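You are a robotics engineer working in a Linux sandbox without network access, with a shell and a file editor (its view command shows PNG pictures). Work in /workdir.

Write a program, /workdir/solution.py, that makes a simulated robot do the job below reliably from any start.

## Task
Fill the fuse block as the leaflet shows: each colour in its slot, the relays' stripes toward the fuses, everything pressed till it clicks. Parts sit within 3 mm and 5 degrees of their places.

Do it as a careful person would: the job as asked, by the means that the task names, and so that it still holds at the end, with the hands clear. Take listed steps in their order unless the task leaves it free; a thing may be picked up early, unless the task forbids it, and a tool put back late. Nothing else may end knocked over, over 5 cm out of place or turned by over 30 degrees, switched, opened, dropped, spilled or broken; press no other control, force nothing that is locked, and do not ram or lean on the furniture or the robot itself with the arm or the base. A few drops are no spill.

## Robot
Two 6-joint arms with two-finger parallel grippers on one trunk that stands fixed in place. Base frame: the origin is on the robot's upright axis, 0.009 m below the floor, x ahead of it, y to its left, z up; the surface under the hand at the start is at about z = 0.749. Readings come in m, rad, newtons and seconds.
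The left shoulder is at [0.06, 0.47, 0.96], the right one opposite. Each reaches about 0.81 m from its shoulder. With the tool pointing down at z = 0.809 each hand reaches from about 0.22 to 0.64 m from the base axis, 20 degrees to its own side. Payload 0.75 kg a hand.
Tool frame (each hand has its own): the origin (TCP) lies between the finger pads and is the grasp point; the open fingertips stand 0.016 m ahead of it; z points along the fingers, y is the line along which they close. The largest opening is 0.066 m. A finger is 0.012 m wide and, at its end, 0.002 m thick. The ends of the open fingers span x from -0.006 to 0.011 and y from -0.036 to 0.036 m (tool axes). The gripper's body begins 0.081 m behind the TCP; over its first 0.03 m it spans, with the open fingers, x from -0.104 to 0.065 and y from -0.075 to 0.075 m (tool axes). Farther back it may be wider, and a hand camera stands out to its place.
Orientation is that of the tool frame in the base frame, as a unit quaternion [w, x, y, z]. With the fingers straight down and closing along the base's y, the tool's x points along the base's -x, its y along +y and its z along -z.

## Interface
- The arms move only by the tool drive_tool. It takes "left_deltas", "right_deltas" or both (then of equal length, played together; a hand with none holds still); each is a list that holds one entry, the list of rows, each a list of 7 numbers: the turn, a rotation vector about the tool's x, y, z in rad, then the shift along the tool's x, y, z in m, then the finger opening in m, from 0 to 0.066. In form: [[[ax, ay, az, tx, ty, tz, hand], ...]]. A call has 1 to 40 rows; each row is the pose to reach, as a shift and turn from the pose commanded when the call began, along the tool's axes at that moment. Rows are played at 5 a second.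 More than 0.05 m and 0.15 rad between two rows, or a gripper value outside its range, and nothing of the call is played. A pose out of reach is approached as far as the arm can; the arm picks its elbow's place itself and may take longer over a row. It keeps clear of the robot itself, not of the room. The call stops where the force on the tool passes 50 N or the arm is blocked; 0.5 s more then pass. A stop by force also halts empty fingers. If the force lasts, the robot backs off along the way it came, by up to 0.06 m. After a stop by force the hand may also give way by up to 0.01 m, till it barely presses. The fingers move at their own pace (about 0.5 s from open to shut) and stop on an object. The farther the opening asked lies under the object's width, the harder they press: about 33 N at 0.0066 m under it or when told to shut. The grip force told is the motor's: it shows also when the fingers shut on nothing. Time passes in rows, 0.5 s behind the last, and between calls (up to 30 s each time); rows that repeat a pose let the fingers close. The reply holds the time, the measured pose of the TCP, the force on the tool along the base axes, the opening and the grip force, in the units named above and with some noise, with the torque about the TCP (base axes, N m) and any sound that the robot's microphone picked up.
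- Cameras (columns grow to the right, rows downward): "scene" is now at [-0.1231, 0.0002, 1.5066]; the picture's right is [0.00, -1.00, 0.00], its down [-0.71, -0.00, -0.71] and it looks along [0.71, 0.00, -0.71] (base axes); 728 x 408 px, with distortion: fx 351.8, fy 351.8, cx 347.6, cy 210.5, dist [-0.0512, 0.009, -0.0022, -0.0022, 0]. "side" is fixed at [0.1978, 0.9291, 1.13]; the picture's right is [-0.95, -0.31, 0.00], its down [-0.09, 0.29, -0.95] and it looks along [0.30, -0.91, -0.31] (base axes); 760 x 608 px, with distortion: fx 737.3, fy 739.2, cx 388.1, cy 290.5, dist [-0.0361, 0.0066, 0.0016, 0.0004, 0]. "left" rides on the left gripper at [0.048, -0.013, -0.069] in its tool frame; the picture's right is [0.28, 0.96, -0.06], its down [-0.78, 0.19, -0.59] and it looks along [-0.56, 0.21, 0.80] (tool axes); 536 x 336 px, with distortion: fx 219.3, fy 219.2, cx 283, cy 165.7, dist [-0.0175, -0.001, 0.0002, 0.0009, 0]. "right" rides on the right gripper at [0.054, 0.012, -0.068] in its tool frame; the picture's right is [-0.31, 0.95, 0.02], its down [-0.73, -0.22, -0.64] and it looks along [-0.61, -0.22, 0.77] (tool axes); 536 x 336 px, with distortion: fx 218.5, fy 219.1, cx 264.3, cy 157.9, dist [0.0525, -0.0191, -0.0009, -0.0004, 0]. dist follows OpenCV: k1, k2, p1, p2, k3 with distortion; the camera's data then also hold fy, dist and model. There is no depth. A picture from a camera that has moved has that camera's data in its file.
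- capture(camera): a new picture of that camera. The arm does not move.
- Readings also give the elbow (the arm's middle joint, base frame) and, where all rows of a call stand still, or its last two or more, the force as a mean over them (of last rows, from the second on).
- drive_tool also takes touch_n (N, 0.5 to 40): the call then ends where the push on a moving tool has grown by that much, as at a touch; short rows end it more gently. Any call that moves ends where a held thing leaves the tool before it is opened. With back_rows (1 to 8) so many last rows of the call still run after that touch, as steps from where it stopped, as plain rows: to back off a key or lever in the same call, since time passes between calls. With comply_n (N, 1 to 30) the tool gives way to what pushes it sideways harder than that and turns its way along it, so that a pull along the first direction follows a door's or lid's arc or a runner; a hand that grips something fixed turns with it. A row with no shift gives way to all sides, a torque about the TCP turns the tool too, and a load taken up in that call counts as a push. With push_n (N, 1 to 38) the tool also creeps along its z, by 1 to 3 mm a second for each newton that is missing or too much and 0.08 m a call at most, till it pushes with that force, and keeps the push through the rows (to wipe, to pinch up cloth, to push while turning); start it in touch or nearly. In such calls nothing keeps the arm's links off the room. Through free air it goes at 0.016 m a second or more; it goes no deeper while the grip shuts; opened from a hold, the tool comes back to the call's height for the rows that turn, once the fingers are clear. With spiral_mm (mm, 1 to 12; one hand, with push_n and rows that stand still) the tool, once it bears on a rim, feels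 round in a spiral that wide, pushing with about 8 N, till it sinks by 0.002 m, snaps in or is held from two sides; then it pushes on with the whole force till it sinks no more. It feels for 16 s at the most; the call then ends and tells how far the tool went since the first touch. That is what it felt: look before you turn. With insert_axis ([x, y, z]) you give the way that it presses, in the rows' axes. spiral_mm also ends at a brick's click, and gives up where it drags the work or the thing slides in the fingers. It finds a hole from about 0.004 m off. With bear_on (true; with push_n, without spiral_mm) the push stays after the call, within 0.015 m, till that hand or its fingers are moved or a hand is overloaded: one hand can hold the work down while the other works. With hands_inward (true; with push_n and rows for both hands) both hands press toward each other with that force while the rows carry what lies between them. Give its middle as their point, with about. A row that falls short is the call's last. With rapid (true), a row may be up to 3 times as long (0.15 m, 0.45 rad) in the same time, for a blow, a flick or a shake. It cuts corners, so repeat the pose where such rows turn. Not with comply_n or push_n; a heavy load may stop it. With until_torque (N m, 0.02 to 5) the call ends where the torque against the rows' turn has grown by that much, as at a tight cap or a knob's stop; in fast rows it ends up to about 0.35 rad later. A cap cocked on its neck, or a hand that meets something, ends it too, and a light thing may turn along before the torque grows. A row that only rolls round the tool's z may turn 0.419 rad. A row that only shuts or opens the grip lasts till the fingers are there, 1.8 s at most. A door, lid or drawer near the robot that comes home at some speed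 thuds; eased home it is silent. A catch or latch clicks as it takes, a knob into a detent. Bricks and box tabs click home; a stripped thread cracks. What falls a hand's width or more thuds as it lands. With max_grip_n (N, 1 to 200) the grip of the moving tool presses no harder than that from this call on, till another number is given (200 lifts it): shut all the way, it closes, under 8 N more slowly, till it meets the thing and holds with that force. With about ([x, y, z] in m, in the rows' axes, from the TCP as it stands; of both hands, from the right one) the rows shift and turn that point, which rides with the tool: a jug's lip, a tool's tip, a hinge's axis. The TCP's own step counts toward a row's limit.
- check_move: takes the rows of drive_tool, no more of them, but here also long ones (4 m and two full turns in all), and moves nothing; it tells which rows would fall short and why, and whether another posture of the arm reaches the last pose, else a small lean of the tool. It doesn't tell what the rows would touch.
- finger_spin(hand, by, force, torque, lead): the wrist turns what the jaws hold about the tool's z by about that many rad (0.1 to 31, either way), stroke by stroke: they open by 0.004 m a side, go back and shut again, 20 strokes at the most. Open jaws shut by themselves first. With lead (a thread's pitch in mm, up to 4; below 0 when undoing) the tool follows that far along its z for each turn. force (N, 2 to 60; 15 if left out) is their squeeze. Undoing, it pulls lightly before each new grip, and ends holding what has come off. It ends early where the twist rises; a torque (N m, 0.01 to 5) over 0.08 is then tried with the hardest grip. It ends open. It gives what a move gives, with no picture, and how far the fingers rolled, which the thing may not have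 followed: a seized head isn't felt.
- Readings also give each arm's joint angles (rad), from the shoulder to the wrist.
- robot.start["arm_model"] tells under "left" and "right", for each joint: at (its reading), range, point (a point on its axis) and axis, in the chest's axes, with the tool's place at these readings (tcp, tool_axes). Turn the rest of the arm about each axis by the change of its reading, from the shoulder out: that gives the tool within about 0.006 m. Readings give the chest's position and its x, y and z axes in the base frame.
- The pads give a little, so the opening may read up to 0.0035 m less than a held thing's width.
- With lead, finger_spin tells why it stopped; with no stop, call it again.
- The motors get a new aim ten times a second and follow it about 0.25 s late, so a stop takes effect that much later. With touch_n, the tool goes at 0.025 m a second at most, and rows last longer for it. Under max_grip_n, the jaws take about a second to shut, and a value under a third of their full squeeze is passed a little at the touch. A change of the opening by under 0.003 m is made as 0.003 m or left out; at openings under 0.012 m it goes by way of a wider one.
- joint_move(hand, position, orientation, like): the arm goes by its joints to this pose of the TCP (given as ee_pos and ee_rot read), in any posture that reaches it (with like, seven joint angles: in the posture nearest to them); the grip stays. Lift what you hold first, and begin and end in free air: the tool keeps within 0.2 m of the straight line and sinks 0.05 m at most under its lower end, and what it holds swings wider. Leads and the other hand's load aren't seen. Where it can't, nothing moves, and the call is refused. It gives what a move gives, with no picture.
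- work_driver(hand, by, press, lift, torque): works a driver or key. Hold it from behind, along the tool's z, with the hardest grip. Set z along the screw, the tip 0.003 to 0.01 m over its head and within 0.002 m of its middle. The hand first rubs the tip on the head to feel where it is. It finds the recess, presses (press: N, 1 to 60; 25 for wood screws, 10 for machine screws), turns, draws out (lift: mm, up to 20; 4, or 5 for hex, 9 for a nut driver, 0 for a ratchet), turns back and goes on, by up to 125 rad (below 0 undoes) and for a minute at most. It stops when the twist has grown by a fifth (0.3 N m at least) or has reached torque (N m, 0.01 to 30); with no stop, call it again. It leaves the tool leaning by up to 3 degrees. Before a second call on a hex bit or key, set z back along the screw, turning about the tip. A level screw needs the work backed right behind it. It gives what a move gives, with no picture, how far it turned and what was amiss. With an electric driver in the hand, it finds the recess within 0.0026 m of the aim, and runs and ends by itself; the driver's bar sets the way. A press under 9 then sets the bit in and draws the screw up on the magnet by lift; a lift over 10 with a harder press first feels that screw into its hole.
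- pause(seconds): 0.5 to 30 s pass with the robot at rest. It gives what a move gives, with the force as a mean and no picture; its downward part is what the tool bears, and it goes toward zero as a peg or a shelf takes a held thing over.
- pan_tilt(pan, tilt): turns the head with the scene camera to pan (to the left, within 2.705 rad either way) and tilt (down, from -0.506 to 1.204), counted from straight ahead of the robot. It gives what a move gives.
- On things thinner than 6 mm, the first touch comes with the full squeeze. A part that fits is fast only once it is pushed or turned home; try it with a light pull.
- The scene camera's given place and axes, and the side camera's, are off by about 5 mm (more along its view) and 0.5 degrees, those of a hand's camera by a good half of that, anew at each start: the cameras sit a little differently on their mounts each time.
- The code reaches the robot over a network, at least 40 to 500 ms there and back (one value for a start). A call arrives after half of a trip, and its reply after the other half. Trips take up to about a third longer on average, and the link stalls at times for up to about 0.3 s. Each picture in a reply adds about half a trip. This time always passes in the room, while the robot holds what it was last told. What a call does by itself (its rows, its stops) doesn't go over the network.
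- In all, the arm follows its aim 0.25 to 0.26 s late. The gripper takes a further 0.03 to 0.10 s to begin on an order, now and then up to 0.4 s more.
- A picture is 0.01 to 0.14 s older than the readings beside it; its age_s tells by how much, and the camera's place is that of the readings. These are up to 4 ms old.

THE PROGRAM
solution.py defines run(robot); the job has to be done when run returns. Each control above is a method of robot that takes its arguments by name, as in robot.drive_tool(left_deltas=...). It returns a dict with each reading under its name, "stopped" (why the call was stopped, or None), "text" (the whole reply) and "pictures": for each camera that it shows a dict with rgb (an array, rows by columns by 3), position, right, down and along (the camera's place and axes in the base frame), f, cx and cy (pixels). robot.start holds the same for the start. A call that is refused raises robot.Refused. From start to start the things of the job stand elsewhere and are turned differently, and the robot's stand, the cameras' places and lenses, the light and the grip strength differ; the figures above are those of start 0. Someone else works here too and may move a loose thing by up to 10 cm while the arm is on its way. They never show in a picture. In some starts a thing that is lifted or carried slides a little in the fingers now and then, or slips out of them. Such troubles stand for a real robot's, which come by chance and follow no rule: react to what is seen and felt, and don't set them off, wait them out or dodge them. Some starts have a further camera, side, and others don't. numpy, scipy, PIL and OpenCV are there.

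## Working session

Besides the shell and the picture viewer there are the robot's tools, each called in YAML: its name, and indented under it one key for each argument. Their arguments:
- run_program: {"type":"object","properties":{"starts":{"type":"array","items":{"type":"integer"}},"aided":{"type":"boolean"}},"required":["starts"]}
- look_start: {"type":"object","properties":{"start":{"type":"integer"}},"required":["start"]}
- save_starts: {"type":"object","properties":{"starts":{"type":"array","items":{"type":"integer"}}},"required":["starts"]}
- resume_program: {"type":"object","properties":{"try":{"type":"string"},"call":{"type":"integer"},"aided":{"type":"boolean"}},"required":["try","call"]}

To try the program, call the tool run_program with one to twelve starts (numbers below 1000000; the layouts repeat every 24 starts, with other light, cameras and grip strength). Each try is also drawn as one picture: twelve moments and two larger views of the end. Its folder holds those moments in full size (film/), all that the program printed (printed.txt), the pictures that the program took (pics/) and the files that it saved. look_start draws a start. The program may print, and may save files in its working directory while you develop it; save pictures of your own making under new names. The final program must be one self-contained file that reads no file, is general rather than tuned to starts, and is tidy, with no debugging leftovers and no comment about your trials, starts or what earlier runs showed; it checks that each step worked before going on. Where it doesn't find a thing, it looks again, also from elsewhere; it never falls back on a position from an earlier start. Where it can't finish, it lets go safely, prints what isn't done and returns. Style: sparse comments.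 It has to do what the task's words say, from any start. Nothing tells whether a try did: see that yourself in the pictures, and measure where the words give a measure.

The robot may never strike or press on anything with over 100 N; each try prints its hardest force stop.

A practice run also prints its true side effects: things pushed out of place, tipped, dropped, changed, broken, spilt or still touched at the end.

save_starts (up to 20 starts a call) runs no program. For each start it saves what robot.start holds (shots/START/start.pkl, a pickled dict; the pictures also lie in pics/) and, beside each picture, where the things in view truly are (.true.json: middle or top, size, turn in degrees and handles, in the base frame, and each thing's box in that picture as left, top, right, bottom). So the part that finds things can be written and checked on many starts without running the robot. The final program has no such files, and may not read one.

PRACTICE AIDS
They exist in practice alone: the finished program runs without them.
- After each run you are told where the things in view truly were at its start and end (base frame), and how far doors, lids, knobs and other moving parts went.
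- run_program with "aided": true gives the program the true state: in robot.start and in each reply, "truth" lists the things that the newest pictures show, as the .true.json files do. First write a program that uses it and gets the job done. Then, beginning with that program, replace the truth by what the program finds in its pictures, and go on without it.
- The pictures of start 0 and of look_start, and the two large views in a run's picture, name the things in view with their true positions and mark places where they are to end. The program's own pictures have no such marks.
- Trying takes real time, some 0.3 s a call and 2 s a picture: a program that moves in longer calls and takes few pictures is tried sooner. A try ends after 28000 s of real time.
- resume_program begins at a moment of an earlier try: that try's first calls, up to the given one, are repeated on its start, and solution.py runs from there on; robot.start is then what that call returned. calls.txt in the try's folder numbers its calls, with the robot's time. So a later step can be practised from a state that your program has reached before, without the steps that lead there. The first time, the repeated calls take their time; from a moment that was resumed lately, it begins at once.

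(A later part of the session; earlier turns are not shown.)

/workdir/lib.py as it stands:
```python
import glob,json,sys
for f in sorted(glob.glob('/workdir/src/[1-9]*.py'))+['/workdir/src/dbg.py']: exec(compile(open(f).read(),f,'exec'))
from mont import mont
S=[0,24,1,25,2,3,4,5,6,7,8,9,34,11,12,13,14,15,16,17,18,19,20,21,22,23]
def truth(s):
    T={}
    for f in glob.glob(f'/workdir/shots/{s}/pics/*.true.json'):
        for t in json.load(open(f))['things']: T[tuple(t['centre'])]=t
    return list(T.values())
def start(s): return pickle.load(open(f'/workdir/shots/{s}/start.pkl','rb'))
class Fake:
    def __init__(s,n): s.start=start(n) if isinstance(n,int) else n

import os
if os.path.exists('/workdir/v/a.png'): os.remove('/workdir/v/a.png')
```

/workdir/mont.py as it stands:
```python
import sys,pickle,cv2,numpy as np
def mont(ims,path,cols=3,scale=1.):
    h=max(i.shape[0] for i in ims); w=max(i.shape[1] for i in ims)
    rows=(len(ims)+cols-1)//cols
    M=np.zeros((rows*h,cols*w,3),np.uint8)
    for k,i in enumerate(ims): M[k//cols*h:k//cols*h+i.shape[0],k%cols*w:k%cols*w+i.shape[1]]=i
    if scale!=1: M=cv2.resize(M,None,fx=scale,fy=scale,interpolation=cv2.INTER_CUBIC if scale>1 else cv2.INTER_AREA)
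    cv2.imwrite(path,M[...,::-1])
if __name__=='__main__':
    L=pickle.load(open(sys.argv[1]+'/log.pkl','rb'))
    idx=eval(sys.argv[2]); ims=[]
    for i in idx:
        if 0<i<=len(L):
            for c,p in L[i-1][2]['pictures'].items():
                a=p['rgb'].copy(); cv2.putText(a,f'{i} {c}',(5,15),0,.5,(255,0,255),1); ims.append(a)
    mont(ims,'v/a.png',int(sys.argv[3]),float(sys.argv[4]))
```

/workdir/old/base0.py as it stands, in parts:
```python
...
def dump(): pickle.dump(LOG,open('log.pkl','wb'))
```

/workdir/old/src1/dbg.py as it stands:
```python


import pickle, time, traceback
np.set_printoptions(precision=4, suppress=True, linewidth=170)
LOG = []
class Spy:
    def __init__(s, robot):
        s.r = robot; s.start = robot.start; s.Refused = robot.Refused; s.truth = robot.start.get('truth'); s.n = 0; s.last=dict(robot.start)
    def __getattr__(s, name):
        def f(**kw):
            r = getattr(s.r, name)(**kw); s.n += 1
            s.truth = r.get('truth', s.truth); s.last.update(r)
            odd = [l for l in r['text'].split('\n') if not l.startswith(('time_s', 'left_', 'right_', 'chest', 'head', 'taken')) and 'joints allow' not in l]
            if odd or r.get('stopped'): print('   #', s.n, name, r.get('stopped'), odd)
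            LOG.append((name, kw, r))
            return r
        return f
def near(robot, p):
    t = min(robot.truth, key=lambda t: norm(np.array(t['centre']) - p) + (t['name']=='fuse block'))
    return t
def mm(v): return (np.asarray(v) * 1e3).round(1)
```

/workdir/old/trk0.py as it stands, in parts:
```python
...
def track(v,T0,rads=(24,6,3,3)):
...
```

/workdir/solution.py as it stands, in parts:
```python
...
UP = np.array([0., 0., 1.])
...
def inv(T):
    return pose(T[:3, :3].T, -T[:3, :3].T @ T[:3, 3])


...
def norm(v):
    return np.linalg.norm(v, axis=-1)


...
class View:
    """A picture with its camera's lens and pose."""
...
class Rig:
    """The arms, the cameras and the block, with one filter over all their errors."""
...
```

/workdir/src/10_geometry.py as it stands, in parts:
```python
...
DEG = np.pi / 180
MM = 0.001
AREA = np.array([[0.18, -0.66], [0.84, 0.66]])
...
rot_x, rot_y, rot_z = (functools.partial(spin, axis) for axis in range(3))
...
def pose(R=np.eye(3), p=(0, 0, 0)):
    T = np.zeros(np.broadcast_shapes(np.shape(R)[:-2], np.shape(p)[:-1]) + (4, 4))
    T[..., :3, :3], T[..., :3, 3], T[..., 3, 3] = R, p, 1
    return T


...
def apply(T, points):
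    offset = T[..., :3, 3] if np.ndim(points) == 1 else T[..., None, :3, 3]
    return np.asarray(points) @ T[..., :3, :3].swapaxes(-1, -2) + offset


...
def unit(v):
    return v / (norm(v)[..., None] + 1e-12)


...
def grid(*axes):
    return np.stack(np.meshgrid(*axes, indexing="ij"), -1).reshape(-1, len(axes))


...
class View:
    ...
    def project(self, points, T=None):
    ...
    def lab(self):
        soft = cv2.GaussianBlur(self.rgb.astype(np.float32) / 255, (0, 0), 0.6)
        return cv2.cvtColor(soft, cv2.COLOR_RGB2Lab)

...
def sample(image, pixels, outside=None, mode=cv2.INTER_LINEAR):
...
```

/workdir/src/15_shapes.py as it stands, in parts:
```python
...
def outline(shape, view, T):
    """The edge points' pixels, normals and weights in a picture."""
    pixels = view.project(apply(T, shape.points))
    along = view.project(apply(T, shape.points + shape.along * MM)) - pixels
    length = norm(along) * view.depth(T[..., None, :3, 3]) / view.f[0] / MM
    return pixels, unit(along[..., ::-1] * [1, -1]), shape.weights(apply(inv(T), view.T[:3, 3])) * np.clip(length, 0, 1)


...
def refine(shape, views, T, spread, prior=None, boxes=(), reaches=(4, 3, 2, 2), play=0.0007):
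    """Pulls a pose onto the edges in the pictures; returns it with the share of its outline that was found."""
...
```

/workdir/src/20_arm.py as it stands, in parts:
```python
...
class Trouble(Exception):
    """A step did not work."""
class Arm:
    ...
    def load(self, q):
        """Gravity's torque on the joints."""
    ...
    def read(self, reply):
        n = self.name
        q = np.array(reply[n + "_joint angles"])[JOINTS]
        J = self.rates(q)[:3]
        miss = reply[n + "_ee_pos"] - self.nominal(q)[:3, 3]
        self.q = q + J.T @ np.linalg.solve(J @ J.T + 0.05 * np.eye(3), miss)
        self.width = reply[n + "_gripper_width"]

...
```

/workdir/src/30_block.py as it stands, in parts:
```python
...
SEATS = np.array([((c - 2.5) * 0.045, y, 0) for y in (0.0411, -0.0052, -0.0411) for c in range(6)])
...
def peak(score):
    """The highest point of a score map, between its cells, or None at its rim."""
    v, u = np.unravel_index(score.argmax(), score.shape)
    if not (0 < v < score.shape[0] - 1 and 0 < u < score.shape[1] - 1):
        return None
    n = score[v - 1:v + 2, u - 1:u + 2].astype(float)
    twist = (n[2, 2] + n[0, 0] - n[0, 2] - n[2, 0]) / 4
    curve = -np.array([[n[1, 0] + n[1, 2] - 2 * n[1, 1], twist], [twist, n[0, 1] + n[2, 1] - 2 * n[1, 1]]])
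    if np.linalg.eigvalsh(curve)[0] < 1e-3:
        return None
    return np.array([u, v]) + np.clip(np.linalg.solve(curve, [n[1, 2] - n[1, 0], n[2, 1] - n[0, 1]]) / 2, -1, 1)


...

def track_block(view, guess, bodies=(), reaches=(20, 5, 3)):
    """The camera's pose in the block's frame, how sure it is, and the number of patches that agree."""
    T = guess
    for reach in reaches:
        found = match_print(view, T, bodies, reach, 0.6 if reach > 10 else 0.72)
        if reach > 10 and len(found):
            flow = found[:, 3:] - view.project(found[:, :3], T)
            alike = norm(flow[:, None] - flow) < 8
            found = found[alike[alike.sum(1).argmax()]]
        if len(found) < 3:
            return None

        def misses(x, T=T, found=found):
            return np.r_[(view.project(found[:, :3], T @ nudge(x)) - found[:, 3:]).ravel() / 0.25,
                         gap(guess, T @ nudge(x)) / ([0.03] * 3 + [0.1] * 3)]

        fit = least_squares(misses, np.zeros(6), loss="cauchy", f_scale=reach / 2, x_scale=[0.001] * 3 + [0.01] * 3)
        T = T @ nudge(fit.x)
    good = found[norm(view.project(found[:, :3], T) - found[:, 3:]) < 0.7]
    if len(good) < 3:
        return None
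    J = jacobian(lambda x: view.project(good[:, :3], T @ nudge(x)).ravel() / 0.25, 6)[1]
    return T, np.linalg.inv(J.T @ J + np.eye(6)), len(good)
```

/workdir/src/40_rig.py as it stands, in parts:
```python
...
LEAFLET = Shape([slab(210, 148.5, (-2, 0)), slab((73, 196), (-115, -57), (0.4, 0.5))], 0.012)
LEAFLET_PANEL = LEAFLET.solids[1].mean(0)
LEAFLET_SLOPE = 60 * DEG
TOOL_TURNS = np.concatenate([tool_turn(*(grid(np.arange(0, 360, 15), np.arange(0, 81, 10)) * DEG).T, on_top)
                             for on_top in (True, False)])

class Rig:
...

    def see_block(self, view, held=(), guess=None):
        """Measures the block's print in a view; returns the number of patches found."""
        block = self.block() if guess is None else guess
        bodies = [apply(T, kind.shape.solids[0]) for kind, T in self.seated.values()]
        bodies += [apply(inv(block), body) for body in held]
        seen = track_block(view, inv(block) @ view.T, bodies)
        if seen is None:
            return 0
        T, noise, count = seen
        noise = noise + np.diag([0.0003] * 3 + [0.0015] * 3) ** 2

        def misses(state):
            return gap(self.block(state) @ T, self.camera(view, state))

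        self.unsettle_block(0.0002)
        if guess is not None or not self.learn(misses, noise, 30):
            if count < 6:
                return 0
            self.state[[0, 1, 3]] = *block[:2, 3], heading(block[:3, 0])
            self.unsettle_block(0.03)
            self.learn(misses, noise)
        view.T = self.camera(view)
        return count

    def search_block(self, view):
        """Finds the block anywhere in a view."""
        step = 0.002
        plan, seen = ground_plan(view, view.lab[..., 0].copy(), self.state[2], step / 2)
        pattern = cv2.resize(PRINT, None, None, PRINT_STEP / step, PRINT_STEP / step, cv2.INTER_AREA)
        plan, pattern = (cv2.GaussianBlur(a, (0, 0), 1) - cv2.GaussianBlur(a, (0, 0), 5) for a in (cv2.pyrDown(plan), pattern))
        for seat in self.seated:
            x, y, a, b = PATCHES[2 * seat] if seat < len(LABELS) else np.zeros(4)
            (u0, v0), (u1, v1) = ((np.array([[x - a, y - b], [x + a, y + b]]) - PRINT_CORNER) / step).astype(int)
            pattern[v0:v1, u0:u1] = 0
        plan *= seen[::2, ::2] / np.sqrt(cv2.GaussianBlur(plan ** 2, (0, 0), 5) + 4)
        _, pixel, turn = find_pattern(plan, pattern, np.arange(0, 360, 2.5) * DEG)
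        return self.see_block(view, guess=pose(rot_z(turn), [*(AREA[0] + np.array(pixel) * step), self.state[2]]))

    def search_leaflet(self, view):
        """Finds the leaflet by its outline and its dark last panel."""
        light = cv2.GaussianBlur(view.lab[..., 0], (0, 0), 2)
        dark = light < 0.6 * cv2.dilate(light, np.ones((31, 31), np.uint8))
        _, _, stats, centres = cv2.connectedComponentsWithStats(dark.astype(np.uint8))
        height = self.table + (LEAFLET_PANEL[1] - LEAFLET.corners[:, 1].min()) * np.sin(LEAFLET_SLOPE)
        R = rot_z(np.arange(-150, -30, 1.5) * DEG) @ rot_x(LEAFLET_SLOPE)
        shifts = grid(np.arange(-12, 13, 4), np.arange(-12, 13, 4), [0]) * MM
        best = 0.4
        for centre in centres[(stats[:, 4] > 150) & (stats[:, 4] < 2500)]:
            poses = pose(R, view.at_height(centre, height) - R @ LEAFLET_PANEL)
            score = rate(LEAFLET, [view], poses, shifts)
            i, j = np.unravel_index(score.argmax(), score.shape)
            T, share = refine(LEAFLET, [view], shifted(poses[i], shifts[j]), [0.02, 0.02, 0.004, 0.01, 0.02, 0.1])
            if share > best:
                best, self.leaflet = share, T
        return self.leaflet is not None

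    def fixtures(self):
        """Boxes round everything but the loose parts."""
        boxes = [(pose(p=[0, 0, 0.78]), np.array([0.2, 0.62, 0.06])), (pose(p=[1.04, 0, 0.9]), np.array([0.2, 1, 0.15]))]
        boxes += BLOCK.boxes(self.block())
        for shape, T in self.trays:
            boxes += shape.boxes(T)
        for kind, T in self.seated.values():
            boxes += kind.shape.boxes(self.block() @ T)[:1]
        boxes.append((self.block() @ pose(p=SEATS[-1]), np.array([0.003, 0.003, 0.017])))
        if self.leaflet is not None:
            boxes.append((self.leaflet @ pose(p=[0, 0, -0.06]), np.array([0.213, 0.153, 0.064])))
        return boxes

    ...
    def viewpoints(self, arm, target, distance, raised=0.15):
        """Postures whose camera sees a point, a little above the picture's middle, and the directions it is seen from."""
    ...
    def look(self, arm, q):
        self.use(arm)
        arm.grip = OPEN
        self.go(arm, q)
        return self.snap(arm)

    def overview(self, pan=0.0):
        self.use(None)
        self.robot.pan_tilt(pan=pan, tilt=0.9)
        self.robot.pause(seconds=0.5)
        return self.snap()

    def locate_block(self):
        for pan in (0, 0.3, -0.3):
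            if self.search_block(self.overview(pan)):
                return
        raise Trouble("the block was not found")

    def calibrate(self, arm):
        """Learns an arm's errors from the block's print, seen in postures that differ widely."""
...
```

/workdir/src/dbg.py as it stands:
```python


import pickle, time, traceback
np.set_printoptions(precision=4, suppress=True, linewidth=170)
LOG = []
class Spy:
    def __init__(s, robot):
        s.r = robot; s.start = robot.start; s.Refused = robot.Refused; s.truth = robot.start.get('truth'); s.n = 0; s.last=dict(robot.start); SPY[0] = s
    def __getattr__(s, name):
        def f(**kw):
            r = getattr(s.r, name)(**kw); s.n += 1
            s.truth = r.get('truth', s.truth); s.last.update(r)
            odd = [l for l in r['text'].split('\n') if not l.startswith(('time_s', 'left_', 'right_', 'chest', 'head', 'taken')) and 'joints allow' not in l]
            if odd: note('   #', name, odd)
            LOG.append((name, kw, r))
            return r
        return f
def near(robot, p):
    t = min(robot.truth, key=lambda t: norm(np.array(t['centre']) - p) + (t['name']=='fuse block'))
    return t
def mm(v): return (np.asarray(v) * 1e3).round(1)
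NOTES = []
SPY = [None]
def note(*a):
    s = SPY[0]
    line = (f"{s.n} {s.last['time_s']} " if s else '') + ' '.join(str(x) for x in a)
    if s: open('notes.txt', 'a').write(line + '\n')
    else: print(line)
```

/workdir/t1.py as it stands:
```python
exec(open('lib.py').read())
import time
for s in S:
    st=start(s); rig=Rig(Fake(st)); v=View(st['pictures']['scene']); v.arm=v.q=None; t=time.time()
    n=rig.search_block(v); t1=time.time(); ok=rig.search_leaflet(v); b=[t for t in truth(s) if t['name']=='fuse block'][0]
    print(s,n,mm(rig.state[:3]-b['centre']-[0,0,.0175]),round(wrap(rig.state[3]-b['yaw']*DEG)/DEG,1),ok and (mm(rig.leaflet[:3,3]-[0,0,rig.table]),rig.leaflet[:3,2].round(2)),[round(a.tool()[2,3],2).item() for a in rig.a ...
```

```bash
cd /workdir; python - <<'E'
s=open('/workdir/src/40_rig.py').read()
i=s.index('    def search_leaflet'); j=s.index('    def fixtures')
s=s[:i]+'''    def search_leaflet(self, view):
        """Finds the leaflet by its six panels, then by its outline."""
        points = grid(np.arange(-204, 205, 12), np.arange(-140, 141, 14), [0]) * MM
        pattern = -sum(shade * (abs(points[:, :2] / MM - centre) < [57, 29]).all(1) for centre, shade in PANELS.items())
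        pattern = unit(pattern - pattern.mean())
        light = cv2.GaussianBlur(view.lab[..., 0], (0, 0), 2)
        tries = grid(np.arange(0.55, 0.95, 0.025), np.arange(-0.45, 0.46, 0.025), np.arange(-140, -39, 10) * DEG)
        for size in (1, 0.4, 0):
            poses = pose(rot_z(tries[:, 2]) @ rot_x(LEAFLET_SLOPE), np.insert(tries[:, :2], 2, self.table + 0.13, 1))
            seen = sample(light, view.project(apply(poses, points)))
            score = unit(seen - seen.mean(1, keepdims=True)) @ pattern
            tries = tries[score.argmax()] + grid(*[range(-3, 4)] * 3) * [0.008, 0.008, 0.05] * size
        note("leaflet", score.max())
        if score.max() > 0.55:
            self.leaflet = refine(LEAFLET, [view], poses[score.argmax()], [0.02, 0.02, 0.004, 0.01, 0.02, 0.1])[0]
        return self.leaflet is not None

'''+s[j:]
s=s.replace("LEAFLET_SLOPE = 60 * DEG\n","LEAFLET_SLOPE = 60 * DEG\nPANELS = {(-135, 36): 1, (0, 36): 0.5, (135, 36): 0.5, (-135, -92): 0.5, (0, -84): 1, (135, -86): 1}\n")
s=s.replace('''        return self.see_block(view, guess=pose(rot_z(turn), [*(AREA[0] + np.array(pixel) * step), self.state[2]]))
''','''        block = pose(rot_z(turn), [*(AREA[0] + np.array(pixel) * step), self.state[2]])
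        return self.see_block(view, guesses=block @ pose(p=SEATS[:3] - SEATS[1]))
''')
s=s.replace("guess=None","guesses=None").replace("        block = self.block() if guess is None else guess\n","").replace('''        bodies += [apply(inv(block), body) for body in held]
        seen = track_block(view, inv(block) @ view.T, bodies)
        if seen is None:
            return 0
        T, noise, count = seen
''','''        tracks = [(track_block(view, inv(block) @ view.T, bodies + [apply(inv(block), body) for body in held]), block)
                  for block in ([self.block()] if guesses is None else guesses)]
        (T, noise, count), block = max(tracks, key=lambda track: track[0][2])
        if not count:
            return 0
''').replace("if guess is not None","if guesses is not None")
s=s.replace('''            if self.search_block(self.overview(pan)):
                return
        raise Trouble("the block was not found")''','''            view = self.overview(pan)
            if self.search_block(view) and self.search_leaflet(view):
                return view
        raise Trouble("the block or the leaflet was not found")''')
open('/workdir/src/40_rig.py','w').write(s)
s=open('/workdir/src/30_block.py').read()
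i=s.index('def track_block'); s=s[:i]+s[i:].replace("return None","return None, None, 0")
open('/workdir/src/30_block.py','w').write(s)
E
python t1.py | cut -c1-120 | head -24; for s in 0 1 2 3; do python -c "
import pickle;print(pickle.load(open('shots/$s/start.pkl','rb'))['arm_model']['left']['range'])" ; break; done
```

```text
leaflet 0.40056084761591515
0 18 [-7.4 44.3 -4.7] -0.1 False [1.09, 1.0] 1.6 1.0
leaflet 0.5394604047464074
24 18 [-8.3  0.8 -1.4] 0.3 False [1.08, 1.05] 1.5 0.7
leaflet 0.4311840442337267
1 18 [-3.9 -6.6 -5.7] -0.3 False [1.05, 0.96] 1.4 0.6
leaflet 0.42409369466924357
25 20 [-7.7  3.6  4.7] -0.1 False [1.08, 0.96] 1.5 0.6
leaflet 0.44772963511892877
2 14 [-10.5  -8.3 -12.6] -0.8 False [1.02, 1.02] 1.4 0.6
leaflet 0.44938405541677906
3 16 [-6.4  3.6 -8.1] 0.0 False [0.99, 0.96] 1.5 0.9
leaflet 0.489164786942035
4 16 [ -3.    3.7 -10.2] -0.4 False [0.98, 1.0] 1.5 0.6
leaflet 0.46045702723593984
5 16 [3.7 3.  1.3] 0.7 False [1.05, 0.98] 1.4 0.5
leaflet 0.6840027664692665
6 17 [-4.5  5.7 -0.1] 0.1 (array([735.1, -66.8, 141. ]), array([-0.86,  0.03,  0.51])) [1.05, 1.01] 1.5 0.9
leaflet 0.48014674420877856
7 14 [-7.6  2.4 -6.3] 0.5 False [1.09, 0.97] 1.4 0.5
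leaflet 0.4282661609863403
8 16 [ 0.8 -3.  -0. ] -0.5 False [1.07, 1.0] 1.4 0.5
leaflet 0.42573605080821664
9 17 [-3.1  1.  -1.5] 0.4 False [1.09, 1.0] 1.5 0.9
[[-3.05433, 3.05433], [-1.81514, 1.22173], [0.0, 0.0], [0.03491, 3.10669], [-3.05433, 3.05433], [-1.8326, 2.19911], [-3.05433, 3.05433]]
```

```bash
cd /workdir; df -h . | tail -1; cat >> src/dbg.py <<'E'
import io
class Pk(pickle.Pickler):
    def persistent_id(s, o):
        if isinstance(o, type) and globals().get(o.__name__) is o and o.__module__ == Pk.__module__: return 'g:' + o.__name__
        if type(o).__name__ in ('Spy', 'Fake'): return 'robot'
        if type(o).__name__ == 'Kind': return 'k:' + o.name
    def reducer_override(s, o):
        if isinstance(o, View): return object.__new__, (View,), {k: v for k, v in o.__dict__.items() if k not in ('lab', 'edges', 'tints', 'hsv')}
        return NotImplemented
class Un(pickle.Unpickler):
    def persistent_load(s, p): return SPY[0] if p == 'robot' else globals()[p[2:]] if p[0] == 'g' else globals()[p[2:].upper()]
import gzip
def save(o, path):
    with gzip.open(path, 'wb', 1) as f: Pk(f).dump(o)
def load(path): return Un(gzip.open(path, 'rb')).load()
E
cat > x2.py <<'E'
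def run(robot):
    robot=Spy(robot); D={}
    try:
        rig=D['rig']=Rig(robot); D['scene']=rig.locate_block(); T={}
        def tr():
            for t in robot.truth: T[tuple(t['centre'])]=t
        tr(); D['truth']=T; D['cal']=[];D['survey']=[];D['close']=[];D['leaf']=[]
        for arm in rig.arms:
            D['cal']+=rig.calibrate(arm)
            q,s=rig.viewpoints(arm,apply(rig.leaflet,LEAFLET_PANEL+[0,0,.01]),.16,.4)
            if len(q): D['leaf'].append(rig.look(arm,q[np.argmax(s@rig.leaflet[:3,2]-.02*abs(q-arm.q).max(1))]))
            for x,y in [(.58,.17),(.44,.17),(.32,.08),(.3,.28),(.32,.46),(.45,.33),(.48,.47),(.57,.33),(.66,.46),(.69,.3)]:
                q,s=rig.viewpoints(arm,np.array([x,-arm.side*y,rig.table+.055]),.2,.4)
                if len(q): D['survey'].append(rig.look(arm,q[np.argmin(norm(s-UP)+.15*abs(q-arm.q).max(1))])); tr(); note('survey',x,y,rig.see_block(D['survey'][-1]),round(rig.surprise,1),mm(arm.q-arm.aim))
                else: note('none',x,y)
            for t in sorted(T.values(),key=lambda t:t['centre'][1]):
                p=np.array(t['centre'])
                if t['name']=='fuse block' or p[1]*arm.side>0: continue
                q,s=rig.viewpoints(arm,p+UP*.004,.15); vs=[]; used=[]
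                if not len(q): note('none',p); continue
                for k in range(3):
                    cost=norm(s-UP) if not used else -np.minimum(norm(s[:,None]-used).min(1),.65)+3*np.maximum(0,.7-s[:,2])
                    i=np.argmin(cost+.15*abs(q-arm.q).max(1)); used.append(s[i]); vs.append(rig.look(arm,q[i]))
                D['close'].append((near(robot,p),vs))
        D['scene2']=rig.overview()
    except Exception: print(traceback.format_exc())
    save(D,'data.pkl')
E
cat src/[1-4]*.py src/dbg.py x2.py > solution.py; cat > t1.py <<'E'
exec(open('lib.py').read())
for r in ['004_start0','005_start1','005_start14','005_start19','005_start34']:
    L=pickle.load(open(f'runs/{r}/log.pkl','rb')); rig=Rig(Fake(int(r[9:]))); v=View([l[3]['scene'] for l in L if l[3] and 'scene' in l[3]][0]); v.arm=v.q=None
    print(rig.search_block(v),rig.search_leaflet(v) and (mm(rig.leaflet[:3,3]-[0,0,rig.table]),rig.leaflet[:3,2].round(2)))
t=time.time(); q,s=rig.viewpoints(rig.arms[0],rig.state[:3],.2); print(len(q),time.time()-t)
save({'r':rig,'v':v},'/tmp/a.pkl'); print(load('/tmp/a.pkl'))
E
python t1.py
```

```text
/dev/vda        252G  2.1G   80G   3% /
leaflet 0.8703890941007821
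22 (array([706.6,  21.9, 140. ]), array([-0.85, -0.02,  0.52]))
leaflet 0.8836711010597728
17 (array([720.7,  -1.6, 135.5]), array([-0.85,  0.03,  0.52]))
leaflet 0.8805099922342408
17 (array([759.1, -64.5, 141.4]), array([-0.87, -0.01,  0.5 ]))
leaflet 0.8706782015963079
19 (array([692.3, 110.2, 140.4]), array([-0.86,  0.09,  0.51]))
leaflet 0.8798316196370224
19 (array([ 739.5, -113.6,  141.2]), array([-0.85, -0.1 ,  0.51]))
41 0.0036170482635498047
{'r': <__main__.Rig object at 0x7fa5cbfb6f90>, 'v': <__main__.View object at 0x7fa5e6546090>}
```

```bash
cd /workdir; sed -i 's/self.table + 0.13, 1/self.table + 0.14, 1/' src/40_rig.py; cat src/[1-4]*.py src/dbg.py x2.py > solution.py
```

```text
(no output)
```

run_program:
  starts: [5,11]
  aided: true

```text
start 5: the program ran to its end; ended at 230 s after 168 calls; force stops 0; side effects: none; picture: runs/016_start5/film.png
truly, at the start (base frame, m): fuse block middle [0.535, 0.014, 0.77], turned -85.0 degrees; cube relay middle [0.668, -0.321, 0.75], turned -107.0 degrees; cube relay middle [0.53, -0.219, 0.764], turned -102.0 degrees; cube relay middle [0.528, -0.274, 0.764], turned -132.0 degrees; cube relay middle [0.461, -0.328, 0.758], turned -13.0 degrees; cube relay middle [0.402, -0.292, 0.75], turned -113.0 degrees; flasher can middle [0.595, -0.411, 0.751], turned 131.0 degrees; blade fuse middle [0.488, 0.392, 0.74], turned -83.0 degrees; blade fuse middle [0.682, 0.309, 0.74], turned -152.0 degrees; blade fuse middle [0.346, 0.358, 0.74], turned 36.0 degrees; blade fuse middle [0.312, 0.006, 0.74], turned 101.0 degrees; blade fuse middle [0.617, 0.206, 0.744], turned -159.0 degrees; blade fuse middle [0.525, 0.374, 0.744], turned -101.0 degrees; blade fuse middle [0.494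, 0.294, 0.754], turned -80.0 degrees; blade fuse middle [0.519, 0.272, 0.763], turned -82.0 degrees; blade fuse middle [0.644, 0.421, 0.74], turned -170.0 degrees
truly, at the end (base frame, m): fuse block middle [0.535, 0.014, 0.77], turned -85.0 degrees; cube relay middle [0.668, -0.321, 0.75], turned -107.0 degrees; cube relay middle [0.53, -0.219, 0.764], turned -102.0 degrees; cube relay middle [0.528, -0.274, 0.764], turned -132.0 degrees; cube relay middle [0.461, -0.328, 0.758], turned -13.0 degrees; cube relay middle [0.402, -0.292, 0.75], turned -113.0 degrees; flasher can middle [0.595, -0.411, 0.751], turned 131.0 degrees; blade fuse middle [0.474, 0.404, 0.74], turned -61.0 degrees; blade fuse middle [0.682, 0.309, 0.74], turned -152.0 degrees; blade fuse middle [0.344, 0.361, 0.74], turned 20.0 degrees; blade fuse middle [0.312, 0.006, 0.74], turned 101.0 degrees; blade fuse middle [0.616, 0.205, 0.74], turned -158.0 degrees; blade fuse middle [0.499, 0.378, 0.743], turned 174.0 degrees; blade fuse middle [0.423, 0.296, 0.755], turned -80.0 degrees; blade fuse middle [0.449, 0.274, 0.763], turned -78.0 degrees; blade fuse middle [0.644, 0.421, 0.74], turned -170.0 degrees

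start 11: the program ran to its end; ended at 202 s after 168 calls; force stops 0; side effects: none; picture: runs/016_start11/film.png
truly, at the start (base frame, m): fuse block middle [0.528, 0.051, 0.782], turned 130.0 degrees; cube relay middle [0.458, -0.16, 0.762], turned -80.0 degrees; cube relay middle [0.58, -0.153, 0.776], turned -79.0 degrees; cube relay middle [0.591, -0.207, 0.776], turned -94.0 degrees; cube relay middle [0.654, -0.316, 0.762], turned 13.0 degrees; cube relay middle [0.729, -0.297, 0.762], turned -132.0 degrees; flasher can middle [0.601, -0.261, 0.779], turned 101.0 degrees; blade fuse middle [0.449, 0.439, 0.752], turned -34.0 degrees; blade fuse middle [0.71, 0.389, 0.752], turned -103.0 degrees; blade fuse middle [0.521, 0.496, 0.752], turned -76.0 degrees; blade fuse middle [0.663, 0.454, 0.752], turned -25.0 degrees; blade fuse middle [0.258, 0.296, 0.752], turned -130.0 degrees; blade fuse middle [0.572, 0.252, 0.755], turned -8.0 degrees; blade fuse middle [0.485, 0.327, 0.775], turned -73.0 degrees; blade fuse middle [0.527, 0.339, 0.775], turned -73.0 degrees; blade fuse middle [0.385, 0.265, 0.752], turned 68.0 degrees
truly, at the end (base frame, m): fuse block middle [0.528, 0.051, 0.782], turned 130.0 degrees; cube relay middle [0.458, -0.16, 0.762], turned -80.0 degrees; cube relay middle [0.58, -0.153, 0.776], turned -79.0 degrees; cube relay middle [0.591, -0.207, 0.776], turned -94.0 degrees; cube relay middle [0.654, -0.316, 0.762], turned 13.0 degrees; cube relay middle [0.729, -0.297, 0.762], turned -132.0 degrees; flasher can middle [0.601, -0.261, 0.779], turned 101.0 degrees; blade fuse middle [0.449, 0.439, 0.752], turned -34.0 degrees; blade fuse middle [0.71, 0.389, 0.752], turned -103.0 degrees; blade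 fuse middle [0.521, 0.496, 0.752], turned -76.0 degrees; blade fuse middle [0.663, 0.454, 0.752], turned -25.0 degrees; blade fuse middle [0.258, 0.296, 0.752], turned -130.0 degrees; blade fuse middle [0.572, 0.252, 0.755], turned -8.0 degrees; blade fuse middle [0.485, 0.327, 0.775], turned -73.0 degrees; blade fuse middle [0.527, 0.339, 0.775], turned -73.0 degrees; blade fuse middle [0.385, 0.265, 0.752], turned 68.0 degrees
```

```bash
cd /workdir; cut -c1-200 runs/016_start11/notes.txt
```

```text
7 8.9 leaflet 0.8824481806525709
9 14.5 calibrate left 20 1.3
11 20.1 calibrate left 30 1.4
13 22.9 calibrate left 22 2.0
15 28.4 calibrate left 29 1.3
17 33.3 calibrate left 26 0.5
19 35.4 calibrate left 33 0.5
23 42.0 survey 0.58 0.17 16 1.1 [ 5.6 42.4 -2.9 -5.7 -1.1 -5.8]
25 43.9 survey 0.44 0.17 4 0.4 [-4.7 33.1  0.3  1.6  1.6  5.9]
27 45.5 survey 0.32 0.08 6 0.3 [-6.4 32.1 -0.5 -0.7 -0.7  2. ]
29 47.5 survey 0.3 0.28 0 0.3 [ 9.5 17.9 -0.9 -3.2  1.9  3.3]
31 49.2 survey 0.32 0.46 0 0.3 [ 8.   4.5 13.1 -1.  -5.   7.2]
33 50.9 survey 0.45 0.33 0 0.3 [-3.6  0.2 22.8 -3.6 -3.9 -2.5]
35 52.7 survey 0.48 0.47 0 0.3 [ 4.7  8.2 15.1  3.1 -3.1  7. ]
37 54.4 survey 0.57 0.33 0 0.3 [ -4.9   8.4  13.2  -3.2   2.4 -10.3]
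39 56.1 survey 0.66 0.46 0 0.3 [ 2.  16.9 -0.1  2.8 12.2 -8. ]
39 56.1 none 0.69 0.3
96 118.7 calibrate right 26 4.8
98 124.1 calibrate right 33 5.1
100 126.9 calibrate right 27 1.4
102 132.2 calibrate right 31 0.8
104 135.0 calibrate right 28 0.5
106 136.9 calibrate right 32 0.4
110 143.4 survey 0.58 0.17 0 0.4 [ 5.2 27.2 20.3 -2.9 -3.9 -5.9]
112 145.1 survey 0.44 0.17 0 0.4 [-4.7 32.7 -4.3 -1.   6.4  8.3]
114 146.8 survey 0.32 0.08 0 0.4 [-1.8 27.3  2.2 -0.3 -1.1 -0.9]
116 148.7 survey 0.3 0.28 0 0.4 [ 0.6 20.8 -2.4 -0.9  4.5  0.1]
118 150.4 survey 0.32 0.46 0 0.4 [-1.8 16.1 -0.3  2.2  0.3 -4.7]
120 152.1 survey 0.45 0.33 0 0.4 [-4.6  2.  18.8 -4.3  1.6 -5.4]
122 153.8 survey 0.48 0.47 0 0.4 [ 5.2 12.1  6.3 -2.2  8.5  7.3]
124 155.5 survey 0.57 0.33 0 0.4 [-2.7  2.8 27.5 -2.8 -3.8 -7.2]
126 157.3 survey 0.66 0.46 0 0.4 [ 5.9 14.6  9.3 -3.5  5.  -1.6]
128 159.2 survey 0.69 0.3 0 0.4 [-1.9 14.7  2.8 -3.5  7.1 -0.2]
```

View /workdir/runs/016_start5/film.png

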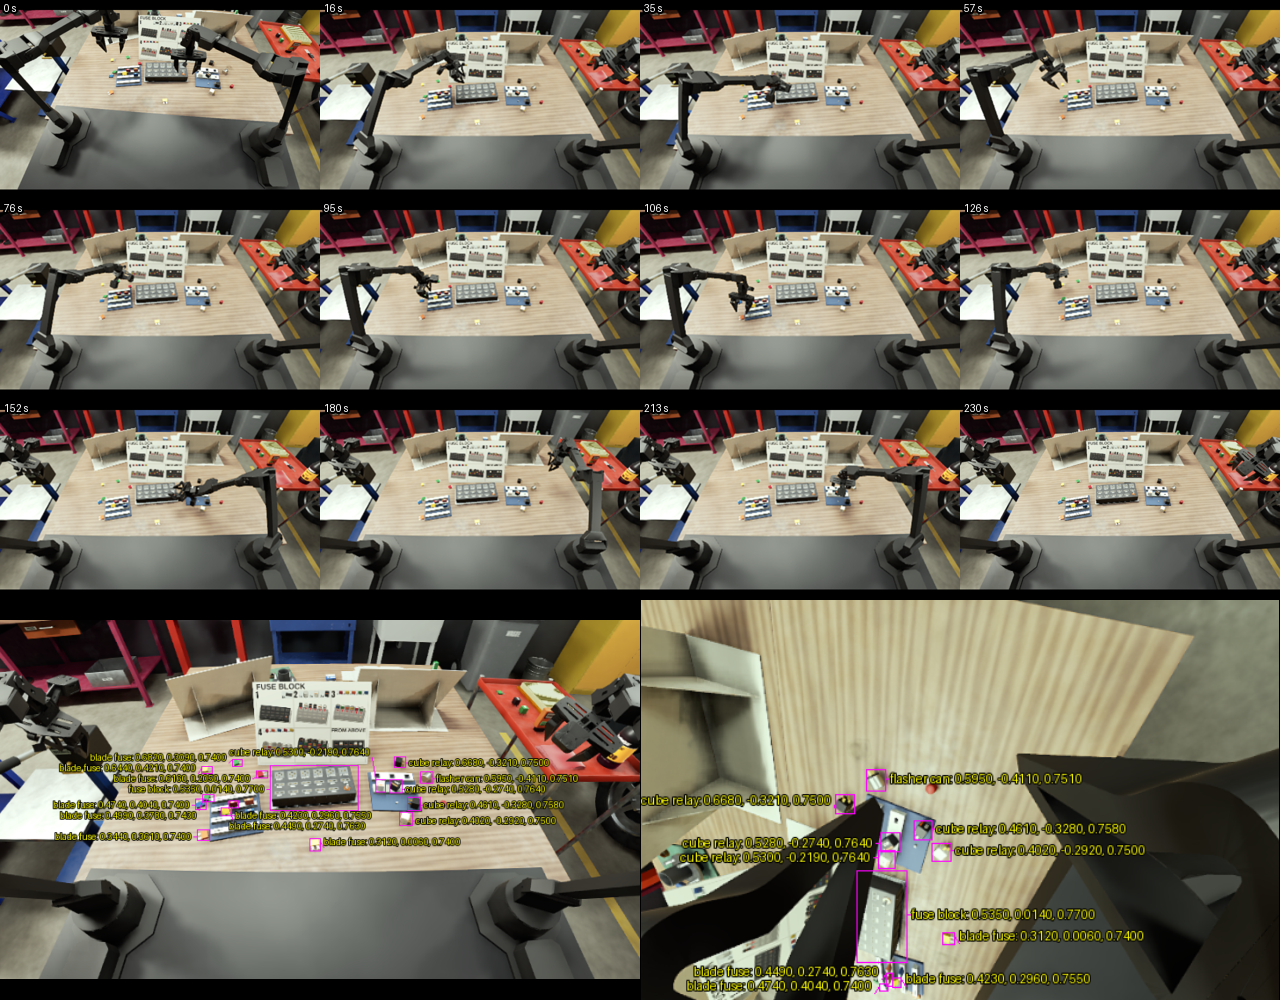

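```bash
cd /workdir; grep '#' runs/016_start5/notes.txt | cut -c1-200; cat > t1.py <<'E'
exec(open('lib.py').read())
D=load('runs/016_start5/data.pkl')
mont([v.rgb for v in D['cal'][:6]+D['leaf']+D['survey'][:10]+D['close'][0][1]+D['close'][2][1]],'v/a.png',4,.7)
E
python t1.py
```

```text
(no output)
```

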